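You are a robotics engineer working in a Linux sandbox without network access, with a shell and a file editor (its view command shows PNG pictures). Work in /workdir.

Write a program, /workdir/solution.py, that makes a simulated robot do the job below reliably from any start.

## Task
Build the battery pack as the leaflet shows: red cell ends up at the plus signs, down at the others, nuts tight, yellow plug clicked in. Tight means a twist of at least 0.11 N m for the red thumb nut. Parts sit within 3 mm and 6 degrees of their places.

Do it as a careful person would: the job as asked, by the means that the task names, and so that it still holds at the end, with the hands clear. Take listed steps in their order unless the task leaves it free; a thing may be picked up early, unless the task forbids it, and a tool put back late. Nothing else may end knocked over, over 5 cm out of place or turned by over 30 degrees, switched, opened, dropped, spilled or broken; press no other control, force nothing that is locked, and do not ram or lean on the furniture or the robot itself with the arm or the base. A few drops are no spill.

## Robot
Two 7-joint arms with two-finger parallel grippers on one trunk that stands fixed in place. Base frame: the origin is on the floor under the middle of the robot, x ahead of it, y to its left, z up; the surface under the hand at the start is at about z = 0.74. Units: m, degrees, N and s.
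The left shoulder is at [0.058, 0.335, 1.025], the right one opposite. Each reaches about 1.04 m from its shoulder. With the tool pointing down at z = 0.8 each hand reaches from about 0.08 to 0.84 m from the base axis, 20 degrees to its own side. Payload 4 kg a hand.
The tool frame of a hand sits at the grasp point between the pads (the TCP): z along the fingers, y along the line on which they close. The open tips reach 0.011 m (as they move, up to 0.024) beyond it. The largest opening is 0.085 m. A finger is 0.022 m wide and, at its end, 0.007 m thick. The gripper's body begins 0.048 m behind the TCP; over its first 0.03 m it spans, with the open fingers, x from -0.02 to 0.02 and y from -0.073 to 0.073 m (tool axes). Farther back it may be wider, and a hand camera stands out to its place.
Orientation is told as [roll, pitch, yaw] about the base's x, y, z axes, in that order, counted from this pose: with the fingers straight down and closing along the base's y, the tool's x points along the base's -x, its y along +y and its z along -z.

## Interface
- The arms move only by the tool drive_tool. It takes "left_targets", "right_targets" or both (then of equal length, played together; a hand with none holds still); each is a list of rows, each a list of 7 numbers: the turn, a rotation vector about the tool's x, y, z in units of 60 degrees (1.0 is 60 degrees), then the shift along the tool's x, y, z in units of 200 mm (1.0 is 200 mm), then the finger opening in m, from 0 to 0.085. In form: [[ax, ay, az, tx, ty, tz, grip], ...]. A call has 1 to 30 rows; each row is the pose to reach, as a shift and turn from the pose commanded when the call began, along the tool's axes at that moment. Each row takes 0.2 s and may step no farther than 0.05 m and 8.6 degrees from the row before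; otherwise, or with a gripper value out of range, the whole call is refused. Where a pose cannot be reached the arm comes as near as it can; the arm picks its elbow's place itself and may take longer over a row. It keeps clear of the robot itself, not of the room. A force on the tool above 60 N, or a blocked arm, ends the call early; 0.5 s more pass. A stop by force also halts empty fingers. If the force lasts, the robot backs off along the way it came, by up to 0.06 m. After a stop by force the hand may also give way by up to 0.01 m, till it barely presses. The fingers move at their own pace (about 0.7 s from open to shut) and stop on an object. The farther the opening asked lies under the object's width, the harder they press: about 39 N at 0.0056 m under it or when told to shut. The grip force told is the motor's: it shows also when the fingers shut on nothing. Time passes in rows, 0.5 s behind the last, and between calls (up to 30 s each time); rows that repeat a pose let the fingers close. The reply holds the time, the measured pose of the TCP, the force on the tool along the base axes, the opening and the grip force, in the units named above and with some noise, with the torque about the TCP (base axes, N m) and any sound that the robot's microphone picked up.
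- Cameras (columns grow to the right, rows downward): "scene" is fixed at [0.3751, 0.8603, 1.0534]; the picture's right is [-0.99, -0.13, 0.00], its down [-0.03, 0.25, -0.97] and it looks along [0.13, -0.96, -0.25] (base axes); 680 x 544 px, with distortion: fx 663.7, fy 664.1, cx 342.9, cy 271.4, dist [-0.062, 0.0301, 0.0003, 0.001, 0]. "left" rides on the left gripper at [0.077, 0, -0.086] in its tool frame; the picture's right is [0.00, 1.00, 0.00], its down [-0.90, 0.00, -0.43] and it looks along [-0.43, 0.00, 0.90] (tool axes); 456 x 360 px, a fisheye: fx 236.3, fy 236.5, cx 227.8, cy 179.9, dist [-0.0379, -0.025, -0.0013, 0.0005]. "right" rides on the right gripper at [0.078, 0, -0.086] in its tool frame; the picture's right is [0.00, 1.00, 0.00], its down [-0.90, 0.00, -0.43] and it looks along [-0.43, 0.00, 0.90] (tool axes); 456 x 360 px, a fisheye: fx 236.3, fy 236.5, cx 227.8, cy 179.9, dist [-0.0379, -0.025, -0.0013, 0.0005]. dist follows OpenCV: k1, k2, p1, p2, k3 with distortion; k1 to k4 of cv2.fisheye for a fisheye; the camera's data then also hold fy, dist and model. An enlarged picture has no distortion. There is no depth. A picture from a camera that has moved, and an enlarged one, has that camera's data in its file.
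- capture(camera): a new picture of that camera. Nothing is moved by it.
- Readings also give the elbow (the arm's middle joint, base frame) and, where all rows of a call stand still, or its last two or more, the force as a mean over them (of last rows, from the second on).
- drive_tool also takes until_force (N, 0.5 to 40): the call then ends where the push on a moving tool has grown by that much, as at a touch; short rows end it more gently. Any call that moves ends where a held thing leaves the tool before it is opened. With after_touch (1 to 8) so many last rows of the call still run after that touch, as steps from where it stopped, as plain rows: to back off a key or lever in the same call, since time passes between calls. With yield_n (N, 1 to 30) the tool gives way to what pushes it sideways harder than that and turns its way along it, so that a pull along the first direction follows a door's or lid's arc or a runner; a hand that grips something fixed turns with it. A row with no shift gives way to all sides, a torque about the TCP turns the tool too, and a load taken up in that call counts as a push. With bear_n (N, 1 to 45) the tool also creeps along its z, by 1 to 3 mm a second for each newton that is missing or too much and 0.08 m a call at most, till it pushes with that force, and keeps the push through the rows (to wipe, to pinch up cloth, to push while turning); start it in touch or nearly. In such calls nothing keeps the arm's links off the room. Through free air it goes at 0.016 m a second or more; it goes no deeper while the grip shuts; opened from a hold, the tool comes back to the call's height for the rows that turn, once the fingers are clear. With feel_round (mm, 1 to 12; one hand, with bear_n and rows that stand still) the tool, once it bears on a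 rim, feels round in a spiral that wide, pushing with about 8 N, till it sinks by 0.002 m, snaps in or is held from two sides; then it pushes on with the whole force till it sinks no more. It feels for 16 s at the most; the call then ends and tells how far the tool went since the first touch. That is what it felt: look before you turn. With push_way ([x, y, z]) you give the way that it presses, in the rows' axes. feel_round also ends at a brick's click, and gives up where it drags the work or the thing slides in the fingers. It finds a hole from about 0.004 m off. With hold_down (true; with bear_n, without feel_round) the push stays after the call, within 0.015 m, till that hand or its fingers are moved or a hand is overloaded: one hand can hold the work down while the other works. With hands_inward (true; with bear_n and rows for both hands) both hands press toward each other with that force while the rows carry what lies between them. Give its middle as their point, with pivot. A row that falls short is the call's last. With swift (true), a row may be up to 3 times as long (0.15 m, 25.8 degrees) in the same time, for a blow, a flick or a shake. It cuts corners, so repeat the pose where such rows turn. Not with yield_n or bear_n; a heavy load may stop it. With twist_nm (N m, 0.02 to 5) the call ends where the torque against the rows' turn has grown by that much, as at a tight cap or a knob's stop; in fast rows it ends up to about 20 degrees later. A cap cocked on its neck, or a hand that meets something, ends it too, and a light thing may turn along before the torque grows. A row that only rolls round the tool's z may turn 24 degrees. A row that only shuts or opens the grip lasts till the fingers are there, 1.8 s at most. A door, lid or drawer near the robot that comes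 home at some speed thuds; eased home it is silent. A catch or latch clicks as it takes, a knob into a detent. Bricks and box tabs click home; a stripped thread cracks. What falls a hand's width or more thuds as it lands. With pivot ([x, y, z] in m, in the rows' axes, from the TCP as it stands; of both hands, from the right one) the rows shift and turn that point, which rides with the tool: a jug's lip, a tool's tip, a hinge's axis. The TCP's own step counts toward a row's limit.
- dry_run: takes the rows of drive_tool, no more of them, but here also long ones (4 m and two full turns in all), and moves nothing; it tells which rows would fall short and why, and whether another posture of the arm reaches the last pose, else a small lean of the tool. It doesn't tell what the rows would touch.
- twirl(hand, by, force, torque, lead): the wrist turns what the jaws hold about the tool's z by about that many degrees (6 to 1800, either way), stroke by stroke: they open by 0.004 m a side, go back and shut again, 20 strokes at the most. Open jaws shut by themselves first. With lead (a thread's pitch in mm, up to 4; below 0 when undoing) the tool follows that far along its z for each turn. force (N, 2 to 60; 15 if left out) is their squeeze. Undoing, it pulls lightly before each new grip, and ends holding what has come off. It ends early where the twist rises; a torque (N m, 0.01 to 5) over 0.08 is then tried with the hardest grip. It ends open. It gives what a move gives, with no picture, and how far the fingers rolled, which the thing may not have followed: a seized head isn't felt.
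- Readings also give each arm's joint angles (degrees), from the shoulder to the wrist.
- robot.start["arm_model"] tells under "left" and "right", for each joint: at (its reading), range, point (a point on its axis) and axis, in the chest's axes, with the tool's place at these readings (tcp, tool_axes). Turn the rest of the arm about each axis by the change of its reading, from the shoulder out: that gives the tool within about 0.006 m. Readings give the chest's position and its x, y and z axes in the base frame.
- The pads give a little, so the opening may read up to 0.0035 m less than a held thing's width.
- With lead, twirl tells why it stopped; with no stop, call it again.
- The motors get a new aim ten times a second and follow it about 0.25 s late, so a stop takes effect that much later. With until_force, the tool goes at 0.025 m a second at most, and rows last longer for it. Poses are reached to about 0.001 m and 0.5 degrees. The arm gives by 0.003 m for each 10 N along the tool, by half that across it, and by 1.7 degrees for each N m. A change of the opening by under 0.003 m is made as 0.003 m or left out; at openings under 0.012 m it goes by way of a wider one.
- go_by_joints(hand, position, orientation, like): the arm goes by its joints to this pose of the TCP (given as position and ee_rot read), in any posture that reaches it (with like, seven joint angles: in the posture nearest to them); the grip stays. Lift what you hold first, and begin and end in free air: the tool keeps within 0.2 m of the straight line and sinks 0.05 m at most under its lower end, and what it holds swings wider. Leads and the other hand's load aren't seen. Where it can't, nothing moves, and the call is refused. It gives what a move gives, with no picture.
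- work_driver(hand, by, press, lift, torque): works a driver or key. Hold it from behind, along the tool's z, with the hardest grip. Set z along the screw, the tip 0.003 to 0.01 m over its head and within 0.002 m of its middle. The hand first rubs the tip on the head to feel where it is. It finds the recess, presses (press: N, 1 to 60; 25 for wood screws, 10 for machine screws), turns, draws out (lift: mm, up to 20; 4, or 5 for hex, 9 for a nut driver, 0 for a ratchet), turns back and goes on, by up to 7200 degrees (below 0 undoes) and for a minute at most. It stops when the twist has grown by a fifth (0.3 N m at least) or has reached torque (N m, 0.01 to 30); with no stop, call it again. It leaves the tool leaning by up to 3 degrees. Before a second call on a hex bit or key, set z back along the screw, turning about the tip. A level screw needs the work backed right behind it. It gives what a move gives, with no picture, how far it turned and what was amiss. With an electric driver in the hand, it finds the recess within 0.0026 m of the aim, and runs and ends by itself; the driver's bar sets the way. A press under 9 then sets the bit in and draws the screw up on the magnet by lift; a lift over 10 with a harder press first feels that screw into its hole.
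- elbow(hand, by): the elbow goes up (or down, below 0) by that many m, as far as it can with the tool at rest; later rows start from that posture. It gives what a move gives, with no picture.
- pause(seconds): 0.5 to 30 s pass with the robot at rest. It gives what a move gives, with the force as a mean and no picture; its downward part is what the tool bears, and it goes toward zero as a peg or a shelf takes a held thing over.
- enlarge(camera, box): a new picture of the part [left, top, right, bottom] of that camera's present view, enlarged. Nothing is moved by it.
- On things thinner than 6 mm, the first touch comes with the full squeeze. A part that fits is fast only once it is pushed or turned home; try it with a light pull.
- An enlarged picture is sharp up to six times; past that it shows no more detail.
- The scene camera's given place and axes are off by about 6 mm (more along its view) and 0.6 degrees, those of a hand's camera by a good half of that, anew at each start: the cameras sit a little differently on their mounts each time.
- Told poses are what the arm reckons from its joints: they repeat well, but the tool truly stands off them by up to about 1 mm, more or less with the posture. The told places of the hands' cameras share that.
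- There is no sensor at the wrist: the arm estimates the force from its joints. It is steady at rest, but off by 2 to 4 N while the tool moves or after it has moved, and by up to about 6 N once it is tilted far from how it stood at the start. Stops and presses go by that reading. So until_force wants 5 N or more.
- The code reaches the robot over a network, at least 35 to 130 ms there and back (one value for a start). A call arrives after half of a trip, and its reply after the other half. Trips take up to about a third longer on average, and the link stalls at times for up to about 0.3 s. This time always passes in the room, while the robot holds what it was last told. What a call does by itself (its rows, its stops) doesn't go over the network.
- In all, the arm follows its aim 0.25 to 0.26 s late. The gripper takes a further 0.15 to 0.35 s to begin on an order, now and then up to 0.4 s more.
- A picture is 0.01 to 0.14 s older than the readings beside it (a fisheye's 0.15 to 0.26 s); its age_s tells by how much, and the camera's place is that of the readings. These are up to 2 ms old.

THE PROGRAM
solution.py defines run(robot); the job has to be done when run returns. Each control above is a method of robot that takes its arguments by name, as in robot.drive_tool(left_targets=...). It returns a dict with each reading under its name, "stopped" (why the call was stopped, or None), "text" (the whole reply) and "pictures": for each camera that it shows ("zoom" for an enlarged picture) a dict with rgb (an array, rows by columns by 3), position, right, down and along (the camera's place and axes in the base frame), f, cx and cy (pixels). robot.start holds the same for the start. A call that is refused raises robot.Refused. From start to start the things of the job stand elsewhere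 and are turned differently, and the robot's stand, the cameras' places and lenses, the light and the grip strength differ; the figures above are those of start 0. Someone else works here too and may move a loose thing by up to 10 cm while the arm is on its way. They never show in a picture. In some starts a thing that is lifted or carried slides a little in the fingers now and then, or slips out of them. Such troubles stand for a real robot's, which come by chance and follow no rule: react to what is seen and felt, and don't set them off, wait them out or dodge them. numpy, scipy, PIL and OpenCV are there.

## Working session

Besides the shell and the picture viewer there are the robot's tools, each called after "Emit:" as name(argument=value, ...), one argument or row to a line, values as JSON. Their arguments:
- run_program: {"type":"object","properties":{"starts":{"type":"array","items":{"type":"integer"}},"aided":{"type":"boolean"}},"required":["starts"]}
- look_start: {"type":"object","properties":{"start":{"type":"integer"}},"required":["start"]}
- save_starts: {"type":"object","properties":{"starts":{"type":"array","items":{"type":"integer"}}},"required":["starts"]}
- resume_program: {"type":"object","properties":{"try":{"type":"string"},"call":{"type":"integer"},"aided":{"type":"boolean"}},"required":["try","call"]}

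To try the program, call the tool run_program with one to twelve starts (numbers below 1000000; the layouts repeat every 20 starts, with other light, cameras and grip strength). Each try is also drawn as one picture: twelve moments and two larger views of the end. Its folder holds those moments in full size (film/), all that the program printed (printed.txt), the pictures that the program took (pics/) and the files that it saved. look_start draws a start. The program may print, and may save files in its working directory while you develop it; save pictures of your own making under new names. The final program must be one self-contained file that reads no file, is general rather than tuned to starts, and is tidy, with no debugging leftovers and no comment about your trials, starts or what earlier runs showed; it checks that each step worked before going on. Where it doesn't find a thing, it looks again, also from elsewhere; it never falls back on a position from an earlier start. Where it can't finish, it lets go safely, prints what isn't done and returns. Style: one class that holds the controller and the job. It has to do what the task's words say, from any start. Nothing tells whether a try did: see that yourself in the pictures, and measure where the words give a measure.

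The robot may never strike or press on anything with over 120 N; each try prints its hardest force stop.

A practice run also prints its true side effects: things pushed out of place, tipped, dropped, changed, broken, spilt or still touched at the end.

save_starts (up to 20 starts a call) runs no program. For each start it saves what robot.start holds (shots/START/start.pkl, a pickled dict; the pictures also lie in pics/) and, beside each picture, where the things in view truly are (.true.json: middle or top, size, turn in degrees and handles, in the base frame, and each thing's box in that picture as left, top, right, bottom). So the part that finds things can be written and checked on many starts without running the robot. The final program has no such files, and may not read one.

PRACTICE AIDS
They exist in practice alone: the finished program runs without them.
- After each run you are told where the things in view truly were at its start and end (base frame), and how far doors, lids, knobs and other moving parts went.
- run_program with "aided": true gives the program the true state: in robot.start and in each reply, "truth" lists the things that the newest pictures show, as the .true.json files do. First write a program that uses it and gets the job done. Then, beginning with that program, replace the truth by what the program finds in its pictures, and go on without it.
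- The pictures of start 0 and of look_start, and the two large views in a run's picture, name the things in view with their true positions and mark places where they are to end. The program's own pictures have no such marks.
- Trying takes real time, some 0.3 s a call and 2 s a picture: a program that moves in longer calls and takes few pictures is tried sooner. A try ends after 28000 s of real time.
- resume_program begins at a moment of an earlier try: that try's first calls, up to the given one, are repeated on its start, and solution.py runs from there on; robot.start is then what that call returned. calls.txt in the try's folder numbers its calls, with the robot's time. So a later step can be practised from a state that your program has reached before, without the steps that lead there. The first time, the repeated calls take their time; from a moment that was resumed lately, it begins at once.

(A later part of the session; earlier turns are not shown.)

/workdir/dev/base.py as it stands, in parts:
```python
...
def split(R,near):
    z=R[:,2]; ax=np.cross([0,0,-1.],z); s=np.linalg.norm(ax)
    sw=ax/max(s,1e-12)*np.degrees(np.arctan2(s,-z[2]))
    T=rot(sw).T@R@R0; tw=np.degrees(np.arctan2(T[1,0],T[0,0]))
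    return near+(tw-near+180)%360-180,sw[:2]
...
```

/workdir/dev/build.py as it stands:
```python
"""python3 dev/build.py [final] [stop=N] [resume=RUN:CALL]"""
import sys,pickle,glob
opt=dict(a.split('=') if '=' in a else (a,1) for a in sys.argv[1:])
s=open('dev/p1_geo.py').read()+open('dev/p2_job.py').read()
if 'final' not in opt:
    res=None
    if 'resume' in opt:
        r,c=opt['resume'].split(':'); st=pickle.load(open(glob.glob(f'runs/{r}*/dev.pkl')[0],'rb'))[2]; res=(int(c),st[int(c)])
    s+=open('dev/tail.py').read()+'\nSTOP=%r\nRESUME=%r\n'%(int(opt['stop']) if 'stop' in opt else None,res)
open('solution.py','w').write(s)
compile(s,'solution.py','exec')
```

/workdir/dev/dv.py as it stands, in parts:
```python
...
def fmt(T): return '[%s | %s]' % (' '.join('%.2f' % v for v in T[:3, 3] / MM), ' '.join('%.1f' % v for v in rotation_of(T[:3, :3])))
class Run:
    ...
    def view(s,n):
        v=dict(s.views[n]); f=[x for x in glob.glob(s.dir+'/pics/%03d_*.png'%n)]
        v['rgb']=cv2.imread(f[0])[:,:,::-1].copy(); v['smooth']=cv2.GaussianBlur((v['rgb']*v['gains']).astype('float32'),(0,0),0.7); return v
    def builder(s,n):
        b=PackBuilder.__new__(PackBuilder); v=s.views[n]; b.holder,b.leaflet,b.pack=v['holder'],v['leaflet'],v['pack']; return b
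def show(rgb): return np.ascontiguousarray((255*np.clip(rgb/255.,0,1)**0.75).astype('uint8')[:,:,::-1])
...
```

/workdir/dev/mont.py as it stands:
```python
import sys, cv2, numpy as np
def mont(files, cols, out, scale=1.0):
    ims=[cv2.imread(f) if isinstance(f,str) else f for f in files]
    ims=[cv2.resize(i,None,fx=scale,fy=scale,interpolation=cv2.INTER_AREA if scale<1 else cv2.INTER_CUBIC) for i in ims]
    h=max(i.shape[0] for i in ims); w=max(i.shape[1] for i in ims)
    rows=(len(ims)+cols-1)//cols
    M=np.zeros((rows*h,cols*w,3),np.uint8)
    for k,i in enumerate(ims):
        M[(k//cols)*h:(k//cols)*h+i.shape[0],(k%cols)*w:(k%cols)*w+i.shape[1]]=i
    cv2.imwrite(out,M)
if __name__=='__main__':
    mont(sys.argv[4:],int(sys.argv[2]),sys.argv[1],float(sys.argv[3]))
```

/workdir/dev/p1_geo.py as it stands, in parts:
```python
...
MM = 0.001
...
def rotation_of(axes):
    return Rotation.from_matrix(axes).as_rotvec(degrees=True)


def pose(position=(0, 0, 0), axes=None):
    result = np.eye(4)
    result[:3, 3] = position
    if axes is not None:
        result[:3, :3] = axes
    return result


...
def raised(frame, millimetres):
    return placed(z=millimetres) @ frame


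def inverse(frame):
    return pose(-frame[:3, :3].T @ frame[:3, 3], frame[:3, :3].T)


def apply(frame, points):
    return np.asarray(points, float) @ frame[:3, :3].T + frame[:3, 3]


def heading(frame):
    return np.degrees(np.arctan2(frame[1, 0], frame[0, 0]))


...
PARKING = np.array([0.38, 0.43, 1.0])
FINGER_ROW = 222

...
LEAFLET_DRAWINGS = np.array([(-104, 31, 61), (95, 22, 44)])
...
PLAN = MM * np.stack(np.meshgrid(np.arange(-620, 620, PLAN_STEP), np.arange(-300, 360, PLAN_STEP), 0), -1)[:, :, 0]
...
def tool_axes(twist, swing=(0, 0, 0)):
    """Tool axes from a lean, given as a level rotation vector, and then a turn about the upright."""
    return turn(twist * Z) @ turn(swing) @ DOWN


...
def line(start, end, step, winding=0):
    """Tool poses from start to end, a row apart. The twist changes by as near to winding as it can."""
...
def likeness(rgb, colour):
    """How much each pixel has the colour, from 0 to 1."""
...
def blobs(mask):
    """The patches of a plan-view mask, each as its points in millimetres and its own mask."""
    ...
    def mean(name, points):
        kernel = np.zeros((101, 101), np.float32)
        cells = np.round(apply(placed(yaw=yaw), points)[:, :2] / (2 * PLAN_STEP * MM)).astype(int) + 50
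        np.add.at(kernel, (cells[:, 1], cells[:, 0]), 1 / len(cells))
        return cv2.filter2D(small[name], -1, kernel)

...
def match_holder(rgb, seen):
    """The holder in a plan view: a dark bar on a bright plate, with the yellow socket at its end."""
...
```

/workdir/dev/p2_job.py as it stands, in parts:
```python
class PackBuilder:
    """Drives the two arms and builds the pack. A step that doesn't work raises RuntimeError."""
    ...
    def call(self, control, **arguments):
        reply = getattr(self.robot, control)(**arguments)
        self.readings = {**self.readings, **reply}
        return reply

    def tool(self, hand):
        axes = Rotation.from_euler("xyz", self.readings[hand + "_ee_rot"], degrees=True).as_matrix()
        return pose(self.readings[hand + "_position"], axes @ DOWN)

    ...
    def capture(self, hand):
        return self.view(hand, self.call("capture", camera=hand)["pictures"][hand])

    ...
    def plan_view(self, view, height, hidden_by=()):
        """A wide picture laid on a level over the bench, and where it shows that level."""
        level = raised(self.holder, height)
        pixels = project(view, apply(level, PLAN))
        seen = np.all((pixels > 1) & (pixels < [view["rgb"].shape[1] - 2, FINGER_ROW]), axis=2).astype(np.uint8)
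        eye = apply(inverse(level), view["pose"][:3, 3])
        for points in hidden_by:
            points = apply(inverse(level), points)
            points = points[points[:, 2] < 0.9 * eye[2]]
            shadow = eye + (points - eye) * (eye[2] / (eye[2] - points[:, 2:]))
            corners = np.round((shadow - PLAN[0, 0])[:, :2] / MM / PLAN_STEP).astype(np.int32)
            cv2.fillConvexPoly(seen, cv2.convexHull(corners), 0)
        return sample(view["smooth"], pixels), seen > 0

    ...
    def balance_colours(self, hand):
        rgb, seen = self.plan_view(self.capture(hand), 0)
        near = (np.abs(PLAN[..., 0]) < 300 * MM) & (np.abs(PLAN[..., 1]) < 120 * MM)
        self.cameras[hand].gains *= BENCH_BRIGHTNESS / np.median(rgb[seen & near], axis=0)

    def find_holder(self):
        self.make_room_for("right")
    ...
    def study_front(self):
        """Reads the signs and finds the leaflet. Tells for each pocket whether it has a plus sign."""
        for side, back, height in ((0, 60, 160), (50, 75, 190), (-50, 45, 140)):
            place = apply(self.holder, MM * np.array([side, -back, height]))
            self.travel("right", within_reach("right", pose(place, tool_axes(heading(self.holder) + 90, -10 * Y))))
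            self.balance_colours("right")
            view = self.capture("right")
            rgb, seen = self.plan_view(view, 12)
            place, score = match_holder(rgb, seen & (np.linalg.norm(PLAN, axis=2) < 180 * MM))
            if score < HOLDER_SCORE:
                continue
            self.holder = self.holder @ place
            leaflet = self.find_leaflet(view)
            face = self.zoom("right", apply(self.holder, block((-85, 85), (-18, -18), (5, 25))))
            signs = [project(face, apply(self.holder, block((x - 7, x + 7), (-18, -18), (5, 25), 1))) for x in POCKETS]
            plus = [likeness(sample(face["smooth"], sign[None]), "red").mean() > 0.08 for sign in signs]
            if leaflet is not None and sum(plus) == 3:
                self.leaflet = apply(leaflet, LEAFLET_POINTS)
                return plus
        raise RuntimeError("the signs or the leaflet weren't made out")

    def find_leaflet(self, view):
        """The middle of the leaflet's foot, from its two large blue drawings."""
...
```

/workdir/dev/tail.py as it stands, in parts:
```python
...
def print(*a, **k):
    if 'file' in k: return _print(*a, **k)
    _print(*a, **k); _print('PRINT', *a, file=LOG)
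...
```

View /workdir/dev/m.png

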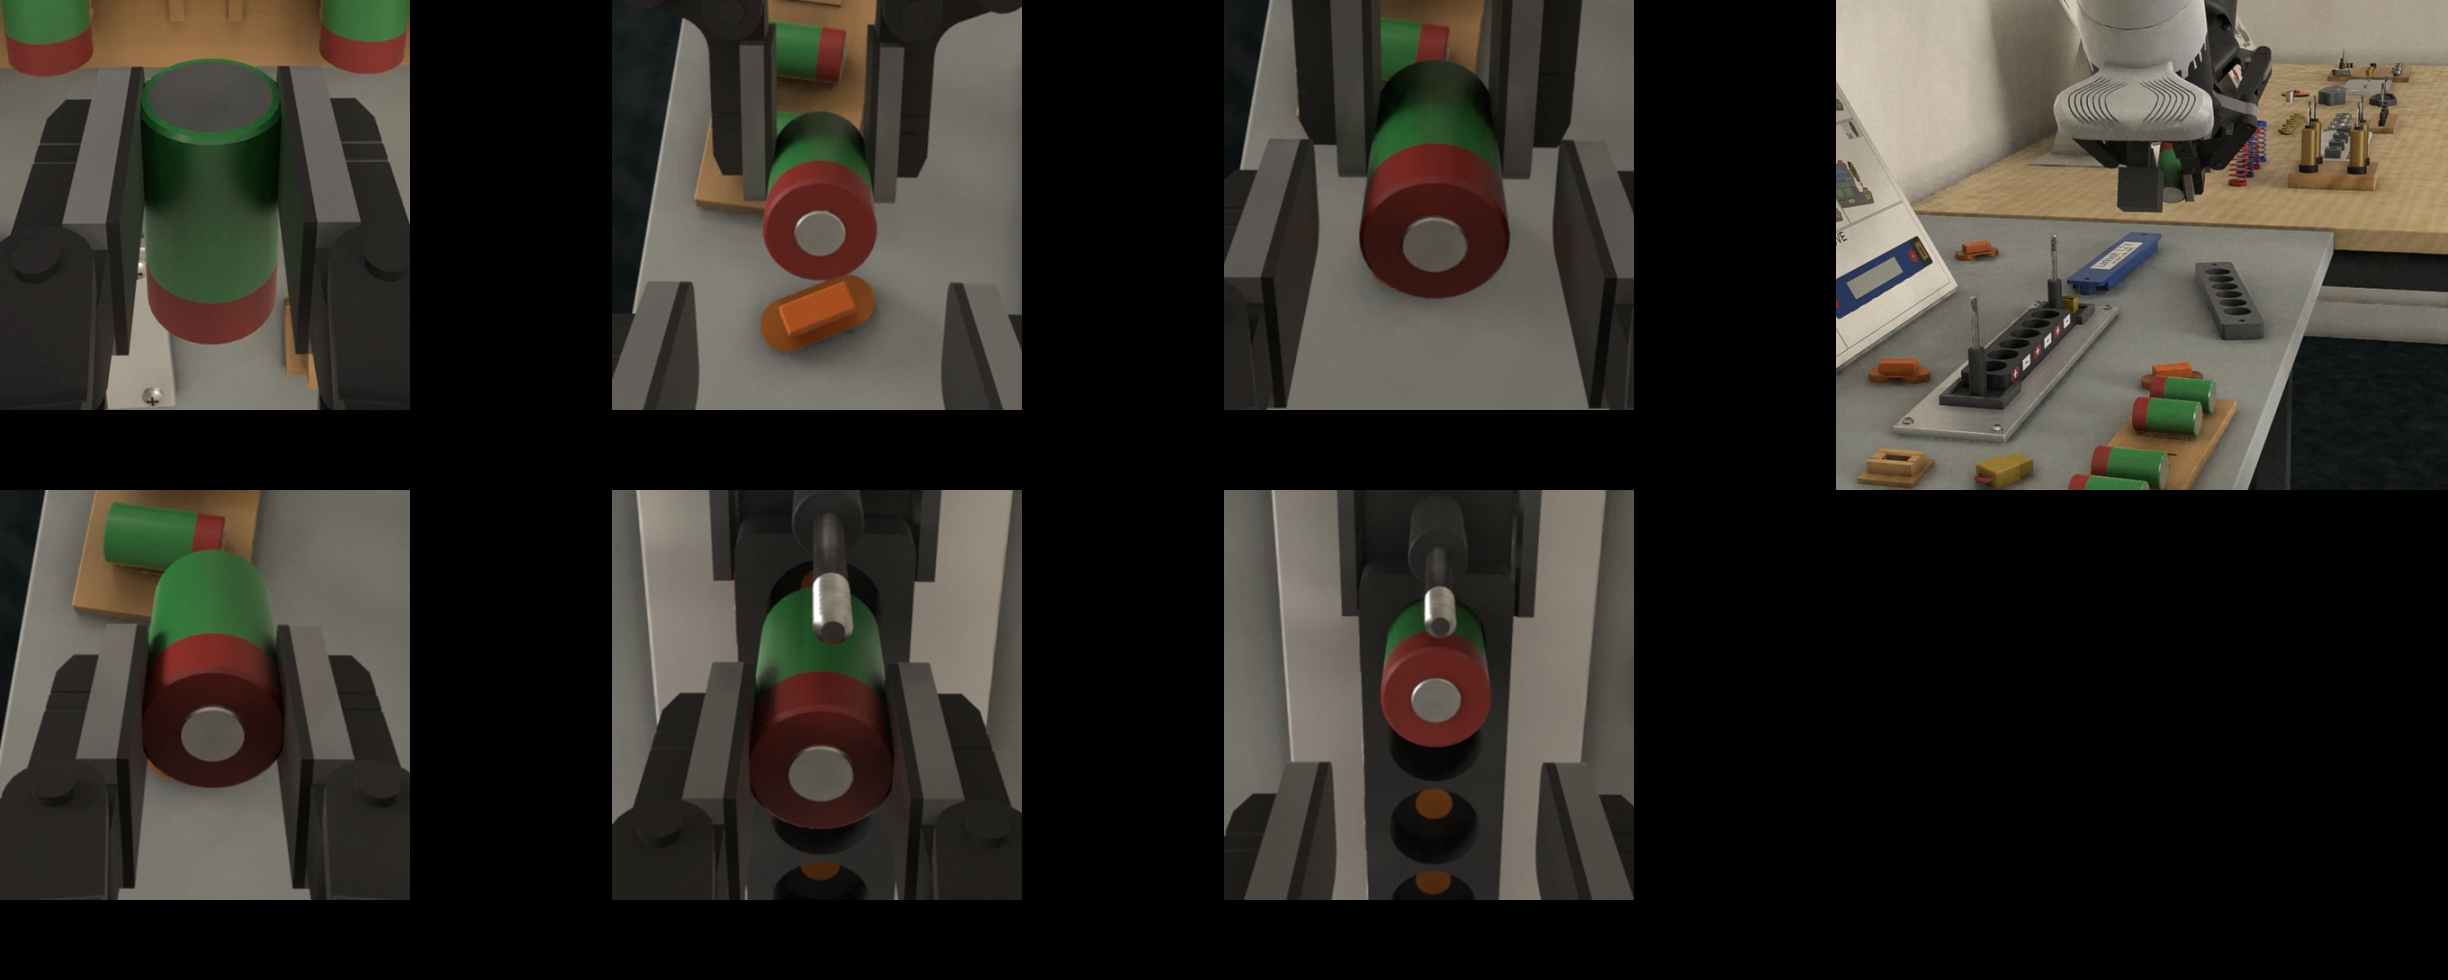

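```bash
cd /workdir && python3 - <<'E'
s=open('dev/dv.py').read()
s=s.replace("v=dict(s.views[n]); f=[x for x in glob.glob(s.dir+'/pics/%03d_*.png'%n)]","v=dict(s.views[n]); f=sorted(glob.glob(s.dir+'/pics/*.png'),key=lambda x:int(x.split('/')[-1].split('_')[0]))[-len(s.views):][list(s.views).index(n):]")
open('dev/dv.py','w').write(s)
E
python3 - <<'E'
import sys; sys.path.insert(0,'dev')
from dv import *
r=Run('006'); print(list(r.views))
ims=[]
for n in (3,6):
    v=r.view(n); b=r.builder(n); rgb,seen=b.plan_view(v,12); p,s=match_holder(rgb,seen&(apply(b.holder, PLAN)[..., 0] < 0.84)); print(fmt(b.holder@p),s,v['gains'])
    ims+=[show(v['rgb']),show(rgb*(0.5+0.5*seen[...,None]))[::-1,180:636]]
b=r.builder(7); v=r.view(6); print(b.find_leaflet(v))
for d in LEAFLET_DRAWINGS:
    rgb,seen=b.plan_view(v,d[2]); print([(p.mean(0),len(p)*2.25) for p,_ in blobs((likeness(rgb,'blue')>0.5)&seen)])
ims.append(show(r.view(7)['rgb']))
mont(ims,3,'dev/m.png',0.9)
E
```

```text
[3, 5, 6, 7, 9, 10, 11, 13, 14, 15]
[601.00 -19.00 740.00 | -0.0 -0.0 -96.0] 3.1448154 1
[601.21 -17.01 740.00 | -0.0 -0.0 -96.0] 3.2013354 [0.86 0.89 0.97]
None
[(array([223.88, -37.77]), 3609.0)]
[(array([246.49, -26.43]), 4416.75)]
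```

View /workdir/dev/m.png

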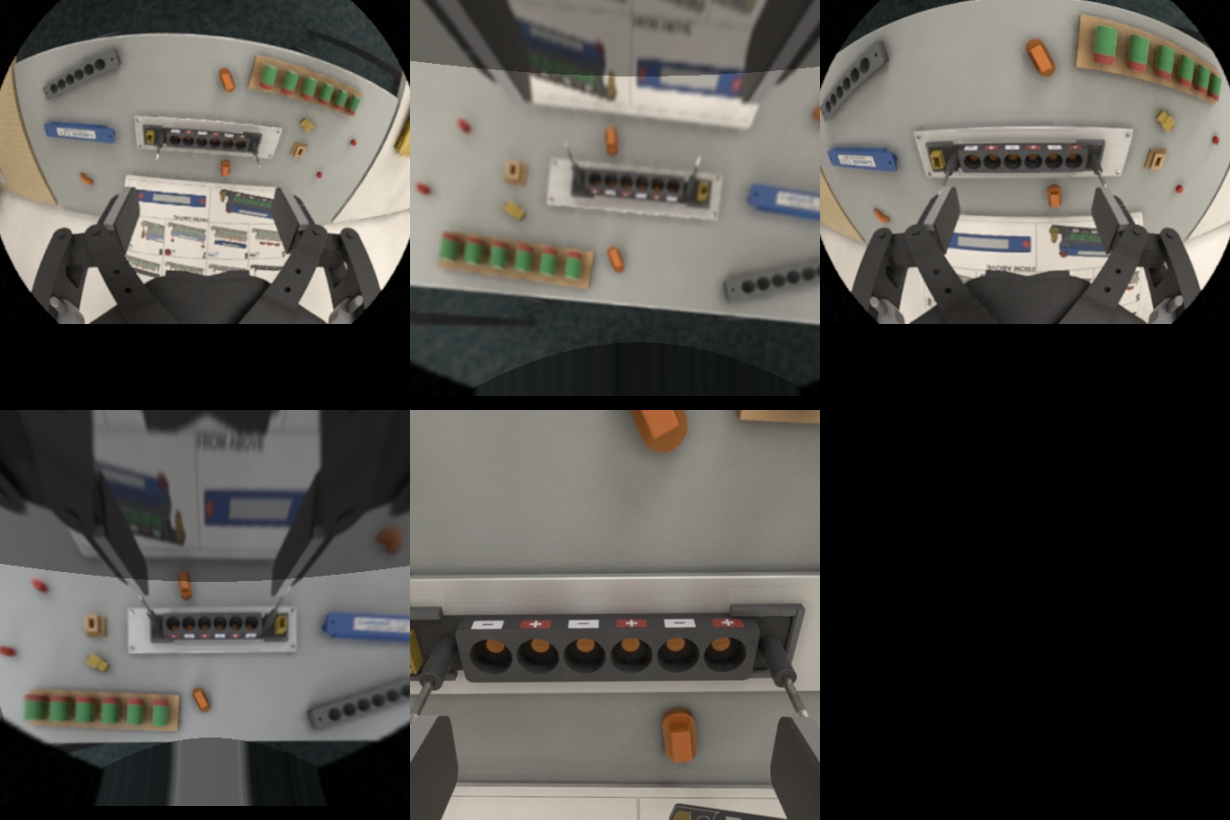

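```bash
cd /workdir && python3 - <<'E'
j=open('dev/p2_job.py').read()
j=j.replace('''        rgb, seen = self.plan_view(self.capture(hand), 0)
        near =''','''        """Makes the bench round the holder a plain grey, and returns the picture that this was judged by."""
        view = self.capture(hand)
        rgb, seen = self.plan_view(view, 0)
        near =''')
j=j.replace('''np.median(rgb[seen & near], axis=0)
''','''np.median(rgb[seen & near], axis=0)
        return self.view(hand, view)
''')
j=j.replace('''((0, 60, 160), (50, 75, 190), (-50, 45, 140))''','''((0, 55, 240), (50, 70, 270), (-50, 40, 220))''')
j=j.replace('''tool_axes(heading(self.holder) + 90, -10 * Y))))
            self.balance_colours("right")
            view = self.capture("right")
''','''tool_axes(heading(self.holder) + 90, -27 * Y))))
            view = self.balance_colours("right")
''')
j=j.replace('''        seen = np.all((pixels > 1) & (pixels < [view["rgb"].shape[1] - 2, FINGER_ROW]), axis=2).astype(np.uint8)
''','''        seen = ((pixels[..., 1] > 1) & (pixels[..., 1] < FINGER_ROW)
                & (np.linalg.norm(pixels - [view["cx"], view["cy"]], axis=2) < IMAGE_RADIUS)).astype(np.uint8)
''')
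open('dev/p2_job.py','w').write(j)
s=open('dev/p1_geo.py').read()
s=s.replace("FINGER_ROW = 222","FINGER_ROW, IMAGE_RADIUS = 222, 212")
open('dev/p1_geo.py','w').write(s)
E
python3 dev/build.py stop=1
```

```text
(no output)
```

Emit:
run_program(
  starts=[0],
)

```text
start 0: the program ran to its end; ended at 182 s after 98 calls; force stops 0; side effects: none; picture: runs/007_start0/film.png
truly, at the start (base frame, m): green cell middle [0.493, 0.286, 0.759], turned -98.0 degrees; green cell middle [0.487, 0.245, 0.759], turned -98.0 degrees; green cell middle [0.482, 0.203, 0.759], turned -98.0 degrees; green cell middle [0.476, 0.162, 0.759], turned -98.0 degrees; green cell middle [0.47, 0.12, 0.759], turned -98.0 degrees; green cell middle [0.464, 0.078, 0.759], turned -98.0 degrees; grey cell frame middle [0.446, -0.28, 0.747], turned -78.0 degrees; copper link middle [0.687, 0.019, 0.748], turned 4.0 degrees; copper link middle [0.73, -0.351, 0.748], turned 39.0 degrees; copper link middle [0.48, 0.009, 0.748], turned 22.0 degrees; blue pack cover middle [0.576, -0.319, 0.747], turned -99.0 degrees; red thumb nut middle [0.599, 0.343, 0.746], turned 83.0 degrees; red thumb nut middle [0.709, 0.273, 0.746], turned 20.0 degrees; yellow arming plug middle [0.564, 0.188, 0.746], turned -127.0 degrees; cell board middle [0.479, 0.182, 0.745], turned -98.0 degrees; plug rest middle [0.632, 0.186, 0.746], turned -95.0 degrees
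truly, at the end (base frame, m): green cell middle [0.493, 0.286, 0.759], turned -98.0 degrees; green cell middle [0.487, 0.245, 0.759], turned -98.0 degrees; green cell middle [0.482, 0.203, 0.759], turned -98.0 degrees; green cell middle [0.476, 0.162, 0.759], turned -98.0 degrees; green cell middle [0.47, 0.12, 0.759], turned -98.0 degrees; green cell middle [0.61, 0.042, 0.771], turned 173.0 degrees; grey cell frame middle [0.446, -0.28, 0.747], turned -78.0 degrees; copper link middle [0.687, 0.019, 0.748], turned 4.0 degrees; copper link middle [0.73, -0.351, 0.748], turned 39.0 degrees; copper link middle [0.48, 0.009, 0.748], turned 22.0 degrees; blue pack cover middle [0.576, -0.319, 0.747], turned -99.0 degrees; red thumb nut middle [0.599, 0.343, 0.746], turned 83.0 degrees; red thumb nut middle [0.709, 0.273, 0.746], turned 20.0 degrees; yellow arming plug middle [0.564, 0.188, 0.746], turned -127.0 degrees; cell board middle [0.479, 0.182, 0.745], turned -98.0 degrees; damper middle [0.393, -0.769, 0.8], turned -95.0 degrees
short cell 1.0746844366882335
```

```bash
cd /workdir && cut -c1-220 runs/007_start0/log.txt
```

```text
1 t5 travel<park<make_room_for<find_holder<prepare<prep l 22 [ 379.6  430.1 1000.1] [-0.1, -0.1, 119.9] F [1.4, -0.2, -0.8] o85.3 j4 108 j7 76 
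2 t8 travel<find_holder<prepare<prepare r 11 [ 460.   -29.6 1030.3] [0.1, -15.2, 0.0] F [-0.5, 1.9, -3.8] o85.3 j4 87 j7 115 
4 t12 travel<study_front<prepare<prepare r 10 [545.3 -13.6 979.8] [-0.1, -26.9, -5.9] F [-0.6, 3.7, -0.6] o85.3 j4 88 j7 99 
7 t19 travel<calibrate<calibrate<prepare<prepare r 23 [601.5 -48.8 963.5] [0.0, -0.1, -96.0] F [1.2, 2.8, -2.5] o85.3 j4 53 j7 48 
10 t21 travel<calibrate<calibrate<prepare<prepare r 7 [602.4 -22.6 858.1] [-0.1, 0.0, -95.5] F [-0.3, 1.8, -2.9] o85.3 j4 59 j7 45 
12 t24 travel<calibrate<calibrate<prepare<prepare r 11 [ 595.2 -112.8  857.7] [-0.1, -0.1, -95.5] F [-0.4, 0.3, -1.0] o85.3 j4 72 j7 49 
14 t27 travel<calibrate<calibrate<prepare<prepare r 8 [560.8 -65.7 859.5] [20.0, 1.9, -94.8] F [-0.2, 2.3, 0.0] o85.3 j4 97 j7 24 
16 t32 travel<calibrate<calibrate<prepare<prepare r 21 [555.  -55.8 869.1] [-0.1, 0.0, 175.1] F [0.4, 2.6, -1.5] o85.3 j4 75 j7 -34 
18 t34 travel<calibrate<calibrate<prepare<prepare r 9 [561.5  22.2 868.7] [0.1, 0.1, 174.6] F [-0.8, 2.0, -1.7] o85.3 j4 62 j7 -40 
20 t37 travel<calibrate<calibrate<prepare<prepare r 9 [519.1 -17.8 846.9] [-2.1, 19.8, 174.5] F [-2.3, 2.2, -0.4] o85.3 j4 99 j7 -56 
22 t42 travel<calibrate<calibrate<prepare<prepare r 22 [572.5  27.6 868.3] [-0.1, 0.5, 85.1] F [-0.4, 1.0, -0.5] o85.3 j4 59 j7 -119 
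24 t45 travel<calibrate<calibrate<prepare<prepare r 7 [642.2  20.7 869.3] [0.0, 0.0, 85.1] F [0.1, 3.0, -2.2] o85.3 j4 38 j7 -118 
CAL right [-2.18 3.40 -6.99 | -0.1 0.5 -0.2] holder [602.99 -21.72 739.95 | -0.0 -0.0 -95.1] [0.9  0.93 1.01]
26 t52 travel<park<make_room_for<calibrate<calibrate<prep r 29 [ 379.3 -429.9  998.1] [-0.1, 0.0, -120.1] F [0.1, 2.4, -2.6] o85.3 j4 108 j7 74 
27 t56 travel<calibrate<calibrate<prepare<prepare l 20 [606.3   9.8 963.6] [0.2, 0.1, 85.2] F [0.3, -0.2, -0.3] o85.3 j4 44 j7 56 
30 t59 travel<calibrate<calibrate<prepare<prepare l 8 [613.1  67.8 858.4] [-0.1, -0.1, 85.2] F [-0.6, 0.3, 0.0] o85.3 j4 63 j7 58 
32 t62 travel<calibrate<calibrate<prepare<prepare l 12 [603.2 -20.6 858.8] [-0.1, -0.1, 85.2] F [0.5, 0.6, 0.8] o85.3 j4 52 j7 52 
34 t65 travel<calibrate<calibrate<prepare<prepare l 8 [567.1  22.6 863.2] [-19.9, -1.4, 85.0] F [-0.4, 0.8, 0.5] o85.3 j4 91 j7 33 
36 t70 travel<calibrate<calibrate<prepare<prepare l 21 [555.8 -57.9 867.8] [-0.1, -0.2, 174.8] F [-0.2, 0.1, 0.4] o85.3 j4 57 j7 -33 
38 t73 travel<calibrate<calibrate<prepare<prepare l 10 [560.5  22.7 867.6] [-0.1, 0.0, 175.3] F [0.3, -0.6, 0.3] o85.3 j4 70 j7 -28 
40 t75 travel<calibrate<calibrate<prepare<prepare l 9 [520.6 -18.2 845.6] [-1.8, 20.0, 174.7] F [0.4, 1.0, 0.7] o85.3 j4 94 j7 -51 
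42 t81 travel<calibrate<calibrate<prepare<prepare l 22 [564.4 -63.1 867.4] [0.2, 0.1, -95.0] F [0.6, -0.6, 0.0] o85.3 j4 54 j7 -114 
44 t83 travel<calibrate<calibrate<prepare<prepare l 7 [630.  -66.2 868.6] [2.1, -1.3, -95.1] F [0.1, 0.5, 1.7] o85.3 j4 38 j7 -113 
CAL left [0.14 -1.46 5.52 | -0.1 0.2 0.3] holder [603.04 -21.58 739.74 | -0.0 -0.0 -95.0] [0.95 0.98 1.07]
=== STEP cell [-65.00 0.00 31.00 | 0.0 -90.0 0.0] after call 45 cpu 7
46 t90 travel<search<fetch<fetch_upright l 30 [ 598.1  290.8 1021.1] [0.0, 0.0, 90.1] F [-0.3, 0.6, 0.4] o85.3 j4 65 j7 78 
47 t91 travel<search<fetch<fetch_upright l 1 [ 598.1  290.8 1021.3] [0.0, 0.0, 90.1] F [-0.2, 0.6, 0.4] o85.3 j4 65 j7 78 
   spot cell 48 ['[460.11 85.40 756.74 | 0.0 0.0 3.1]', '[467.43 120.57 756.74 | 0.0 0.0 -7.7]', '[473.06 162.27 756.74 | 0.0 0.0 -7.1]', '[478.87 203.62 756.74 | 0.0 0.0 -7.3]', '[484.63 245.05 756.74 | 0.0 0.0 -8.4]', 
49 t94 travel<examine<search<fetch<fetch_upright l 13 [459.9 129.4 880.5] [0.0, 0.0, 90.1] F [0.3, -1.2, 2.4] o85.3 j4 100 j7 51 
   spot cell 50 ['[463.96 78.73 756.74 | 0.0 0.0 -7.4]', '[470.03 120.35 756.74 | 0.0 0.0 -7.6]', '[475.91 162.55 756.74 | 0.0 0.0 -5.9]']
   fit <genexpr> cell [51] q 0.95 [463.86 78.85 758.56 | 0.9 -0.7 -7.9] d [-0.12 0.11 1.82 | 0.9 -0.7 -0.5]
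   fit <genexpr> cell [51] q 0.70 [453.99 80.25 758.23 | -1.5 -6.0 171.9] d [0.08 -0.22 1.49 | -4.1 0.7 -0.5]
PICK cell [463.86 78.85 758.56 | 0.9 -0.7 -7.9] left cost 17.8 [-14.50 0.00 18.37 | 0.0 0.0 0.0]
52 t100 travel<pick<pick<fetch<fetch_upright l 21 [449.2  80.2 826.9] [-0.3, -0.1, -8.2] F [0.2, 0.0, 0.8] o32.6 j4 100 j7 123 
   fit fit_loose cell [53] q 0.84 [463.36 78.74 759.58 | -0.2 0.2 -8.0] d [-0.46 -0.16 1.03 | -1.1 0.9 -0.1]
54 t101 settle<settle<pick<pick<fetch<fetch_upright l 4 [449.3  81.  798.1] [0.1, 0.1, -7.8] F [0.8, -0.6, 1.2] o32.6 j4 101 j7 121 
55 t103 settle<settle<pick<pick<fetch<fetch_upright l 3 [449.1  81.  798. ] [0.1, 0.1, -7.9] F [0.7, -0.5, 1.5] o32.6 j4 101 j7 121 
56 t104 settle<settle<pick<pick<fetch<fetch_upright l 3 [449.1  81.  798. ] [0.1, 0.1, -7.9] F [0.8, -0.4, 1.4] o32.6 j4 101 j7 121 
57 t105 settle<settle<pick<pick<fetch<fetch_upright l 3 [449.   80.6 798. ] [-0.3, -0.1, -8.4] F [0.1, -0.8, 1.6] o32.6 j4 101 j7 122 
   settled 0.17 mm 0.52 deg
58 t107 pick<pick<fetch<fetch_upright l 6 [448.6  80.1 777.2] [0.1, 0.1, -7.9] F [0.3, -0.5, 2.0] o32.6 j4 102 j7 120 
59 t108 settle<settle<pick<pick<fetch<fetch_upright l 3 [448.7  81.2 778.5] [0.1, 0.0, -7.9] F [0.3, -1.1, 0.4] o32.6 j4 102 j7 120 
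60 t109 settle<settle<pick<pick<fetch<fetch_upright l 3 [449.8  80.5 777.3] [0.1, 0.1, -7.9] F [0.3, -0.5, 1.1] o32.6 j4 102 j7 120 
61 t110 settle<settle<pick<pick<fetch<fetch_upright l 3 [448.6  81.3 778.5] [-0.4, -0.1, -7.9] F [0.5, -0.8, 0.1] o32.6 j4 102 j7 120 
62 t112 settle<settle<pick<pick<fetch<fetch_upright l 3 [448.6  80.2 777.5] [0.2, -0.4, -7.9] F [0.6, -0.1, 0.7] o32.6 j4 102 j7 119 
   settled 0.82 mm 0.45 deg
63 t113 set_fingers<take_hold<pick<pick<fetch<fetch_uprigh l 1 [448.9  80.3 777.6] [0.1, -0.1, -7.9] F [0.0, 0.7, 0.3] o22.8 j4 102 j7 119 
64 t114 pick<pick<fetch<fetch_upright l 3 [449.   80.1 802.9] [0.1, -0.2, -7.9] F [-0.5, -0.2, -1.7] o22.8 j4 101 j7 121 
65 t121 travel<fetch_upright l 30 [481.   43.9 898. ] [-0.2, -28.6, 168.3] F [0.7, -0.3, -0.9] o22.8 j4 51 j7 -18 
66 t125 travel<fetch_upright l 20 [499.8  23.3 902.1] [0.0, -44.9, -90.2] F [-2.0, -1.5, -3.0] o22.8 j4 104 j7 -54 
   fit measure_held cell [67] q 0.62 [499.83 -0.61 899.46 | -35.3 -35.1 -84.9] d [0.57 0.12 -0.38 | 0.0 -0.1 0.2]
   held [15.07 0.12 -18.75 | 0.0 -0.1 0.2]
68 t130 travel<fetch_upright r 17 [499.7 -75.1 964.4] [0.1, 50.0, -90.0] F [-1.2, 2.6, -0.5] o40.8 j4 103 j7 108 
69 t132 fetch_upright r 5 [499.3 -48.3 941.3] [-0.3, 50.0, -90.1] F [-0.9, 2.1, -1.5] o40.8 j4 104 j7 109 
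   fit fetch_upright cell [70] q 0.74 [499.52 -1.69 901.99 | -34.9 -35.7 -84.9] d [2.55 -0.32 1.02 | 0.5 -0.1 -0.3]
71 t133 settle<settle<fetch_upright r 3 [499.4 -39.6 934.7] [0.5, 50.1, -89.5] F [-0.3, 3.3, 1.1] o40.8 j4 104 j7 109 
72 t134 settle<settle<fetch_upright r 3 [499.6 -39.5 935.9] [0.6, 49.6, -89.4] F [-1.4, 2.7, -0.2] o40.8 j4 104 j7 109 
73 t136 settle<settle<fetch_upright r 3 [499.3 -38.6 935.1] [0.6, 49.6, -89.5] F [-1.1, 3.0, -0.6] o40.8 j4 104 j7 109 
74 t137 settle<settle<fetch_upright r 3 [499.5 -39.7 934.9] [1.2, 50.2, -88.9] F [-0.4, 3.3, -1.4] o40.8 j4 104 j7 110 
   settled 0.44 mm 0.48 deg
75 t139 fetch_upright r 6 [499.3 -23.1 921.2] [0.5, 49.6, -89.4] F [-0.3, 1.6, -3.4] o40.8 j4 104 j7 109 
76 t140 settle<settle<fetch_upright r 3 [499.  -22.5 920.9] [1.2, 50.2, -88.9] F [-0.5, 1.0, -1.0] o40.8 j4 104 j7 110 
77 t141 settle<settle<fetch_upright r 3 [499.1 -22.4 921. ] [0.5, 49.6, -89.4] F [-2.5, 2.3, 0.1] o40.8 j4 104 j7 109 
78 t142 settle<settle<fetch_upright r 3 [500.4 -22.9 920.8] [0.5, 49.6, -89.4] F [-1.3, 3.0, -0.2] o40.8 j4 104 j7 109 
79 t143 settle<settle<fetch_upright r 3 [499.1 -22.6 921.6] [1.2, 50.2, -88.9] F [-1.4, 2.7, -1.3] o40.8 j4 104 j7 110 
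   settled 0.67 mm 0.48 deg
80 t145 set_fingers<take_hold<fetch_upright r 1 [499.4 -22.7 921.6] [1.2, 50.2, -88.9] F [0.0, 1.4, -1.0] o22.8 j4 104 j7 110 
81 t146 set_fingers<let_go<fetch_upright l 1 [499.5  23.1 902.1] [0.0, -44.9, -90.3] F [-1.1, -1.1, -1.3] o33.3 j4 104 j7 -54 
82 t148 fetch_upright l 3 [500.1  73.2 952.3] [0.0, -44.9, -90.2] F [-0.8, -2.6, -0.2] o33.3 j4 103 j7 -58 
83 t154 travel<park<fetch_upright l 30 [ 380.2  429.3 1000. ] [0.1, 0.0, 120.1] F [0.7, -0.9, 0.8] o33.3 j4 108 j7 77 
84 t155 travel<park<fetch_upright l 2 [ 380.2  429.3 1000. ] [0.1, 0.0, 120.1] F [0.8, -0.7, 0.8] o33.3 j4 108 j7 77 
85 t159 travel<locate<line_up<set_in r 14 [561.6  23.3 905.8] [-0.4, -0.2, -95.0] F [-0.6, 2.5, -2.2] o22.8 j4 58 j7 50 
87 t162 travel<locate<line_up<set_in r 12 [ 545.2 -160.   905.9] [0.2, -0.1, -95.3] F [0.3, 2.5, -0.9] o22.8 j4 85 j7 65 
   fit locate feat [86, 88] q 0.78 [603.35 -22.00 739.74 | -0.0 -0.0 -95.2] d [0.39 0.35 0.00 | -0.0 -0.0 -0.1]
   fit measure_held cell [89] q 0.71 [544.42 -162.07 876.27 | -77.4 -70.6 -70.3] d [-1.46 -0.69 -0.91 | 0.0 -0.5 0.2]
   held [2.08 -0.69 -29.63 | -0.2 -95.5 0.2]
90 t166 travel<line_up<set_in r 15 [609.   42.  827.8] [0.3, 5.5, -95.1] F [0.2, 2.9, -0.1] o22.8 j4 55 j7 54 
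91 t167 settle<settle<line_up<set_in r 3 [610.3  41.3 815.5] [0.3, 5.5, -95.1] F [1.1, 2.7, -1.9] o22.8 j4 56 j7 54 
92 t168 settle<settle<line_up<set_in r 3 [609.   41.9 815.8] [0.3, 5.5, -95.1] F [1.2, 4.4, -1.8] o22.8 j4 56 j7 54 
93 t169 settle<settle<line_up<set_in r 3 [610.1  42.3 815.2] [-0.2, 5.4, -95.1] F [0.9, 1.6, -0.6] o22.8 j4 55 j7 54 
94 t171 settle<settle<line_up<set_in r 3 [610.1  42.2 815.5] [0.3, 5.5, -95.1] F [-0.3, 3.3, -2.5] o22.8 j4 56 j7 54 
   settled 0.48 mm 0.11 deg
95 t173 lower<set_in r 7 [609.8  42.3 801.5] [0.3, 5.4, -95.1] F [-2.8, 2.1, 6.3] o22.8 j4 56 j7 54 
PRINT short cell 1.0746844366882335
96 t174 set_fingers<let_go<set_in r 1 [609.7  42.1 801.5] [0.3, 5.5, -95.1] F [-1.3, 3.1, 0.4] o33.3 j4 56 j7 54 
97 t176 withdraw<set_in r 8 [609.4  41.7 842.2] [0.3, 5.5, -95.1] F [-0.8, 1.6, -2.3] o33.3 j4 54 j7 54 
98 t182 travel<park r 23 [ 377.6 -428.5 1001.3] [0.0, -0.2, -120.3] F [-0.6, 3.9, -1.4] o33.3 j4 109 j7 79 
```

```bash
cd /workdir && cat dev/p1_geo.py dev/p2_job.py > solution.py && cat >> solution.py <<'E'
def run(robot):
    b=PackBuilder(robot); h='right'
    def fmt(T): return '%s | %s' % (' '.join('%5.1f' % v for v in T[:3, 3] / MM), ' '.join('%5.1f' % v for v in rotation_of(T[:3, :3])))
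    f=open('log.txt','w')
    C=[b.tool(h)]
    def go(path,tag='',**k):
        steps=[inverse(C[0])@t for t in path]
        b.call('drive_tool',right_targets=[np.r_[rotation_of(s[:3,:3])/60,s[:3,3]/0.2,0.03].tolist() for s in steps],**k); C[0]=path[-1]
        T=b.tool(h); E=pose(T[:3,3]-C[0][:3,3],T[:3,:3]@C[0][:3,:3].T)
        print(tag,fmt(E),b.readings['right_joint angles'],file=f)
    P=pose((0.6,0.0,0.87),tool_axes(-95))
    go(line(C[0],P,40)+[P]*2,'arrive')
    for ax,name in((X,'x'),(Y,'y'),(Z,'z')):
        for d in (0.1,0.1,0.1,0.3,0.3,-0.1,-0.1,-0.1,-0.3,-0.3,1,-1):
            go([pose(d*MM*ax)@C[0]]*2,'%s %4.1f'%(name,d))
    for i in range(3):
        go(line(C[0],raised(P,10),10),'up')
        for k in (6,3,0,-5,-10,-20): go(line(C[0],raised(P,k),3),'down %d'%k)
        P=pose(MM*np.array([0.4,-0.5,0]))@P
    go(line(C[0],raised(P,10),10),'up')
    for k in (6,3,0,-5,-10,-20): go(line(C[0],raised(P,k),3),'guarded down %d'%k,until_force=10)
E
```

```text
(no output)
```

Emit:
run_program(
  starts=[0],
  aided=true,
)

```text
start 0: the program ran to its end; ended at 71 s after 65 calls; force stops 0; side effects: none; picture: runs/008_start0/film.png
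truly, at the start (base frame, m): green cell middle [0.493, 0.286, 0.759], turned -98.0 degrees; green cell middle [0.487, 0.245, 0.759], turned -98.0 degrees; green cell middle [0.482, 0.203, 0.759], turned -98.0 degrees; green cell middle [0.476, 0.162, 0.759], turned -98.0 degrees; green cell middle [0.47, 0.12, 0.759], turned -98.0 degrees; green cell middle [0.464, 0.078, 0.759], turned -98.0 degrees; grey cell frame middle [0.446, -0.28, 0.747], turned -78.0 degrees; copper link middle [0.687, 0.019, 0.748], turned 4.0 degrees; copper link middle [0.73, -0.351, 0.748], turned 39.0 degrees; copper link middle [0.48, 0.009, 0.748], turned 22.0 degrees; blue pack cover middle [0.576, -0.319, 0.747], turned -99.0 degrees; red thumb nut middle [0.599, 0.343, 0.746], turned 83.0 degrees; red thumb nut middle [0.709, 0.273, 0.746], turned 20.0 degrees; yellow arming plug middle [0.564, 0.188, 0.746], turned -127.0 degrees; cell board middle [0.479, 0.182, 0.745], turned -98.0 degrees; plug rest middle [0.632, 0.186, 0.746], turned -95.0 degrees
truly, at the end (base frame, m): green cell middle [0.493, 0.286, 0.759], turned -98.0 degrees; green cell middle [0.487, 0.245, 0.759], turned -98.0 degrees; green cell middle [0.482, 0.203, 0.759], turned -98.0 degrees; green cell middle [0.476, 0.162, 0.759], turned -98.0 degrees; green cell middle [0.47, 0.12, 0.759], turned -98.0 degrees; green cell middle [0.464, 0.078, 0.759], turned -98.0 degrees; grey cell frame middle [0.446, -0.28, 0.747], turned -78.0 degrees; copper link middle [0.687, 0.019, 0.748], turned 4.0 degrees; copper link middle [0.73, -0.351, 0.748], turned 39.0 degrees; copper link middle [0.48, 0.009, 0.748], turned 22.0 degrees; blue pack cover middle [0.576, -0.319, 0.747], turned -99.0 degrees; red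 thumb nut middle [0.599, 0.343, 0.746], turned 83.0 degrees; red thumb nut middle [0.709, 0.273, 0.746], turned 20.0 degrees; yellow arming plug middle [0.564, 0.188, 0.746], turned -127.0 degrees; cell holder middle [0.602, -0.034, 0.784], turned -95.0 degrees; plug rest middle [0.632, 0.186, 0.746], turned -95.0 degrees
```

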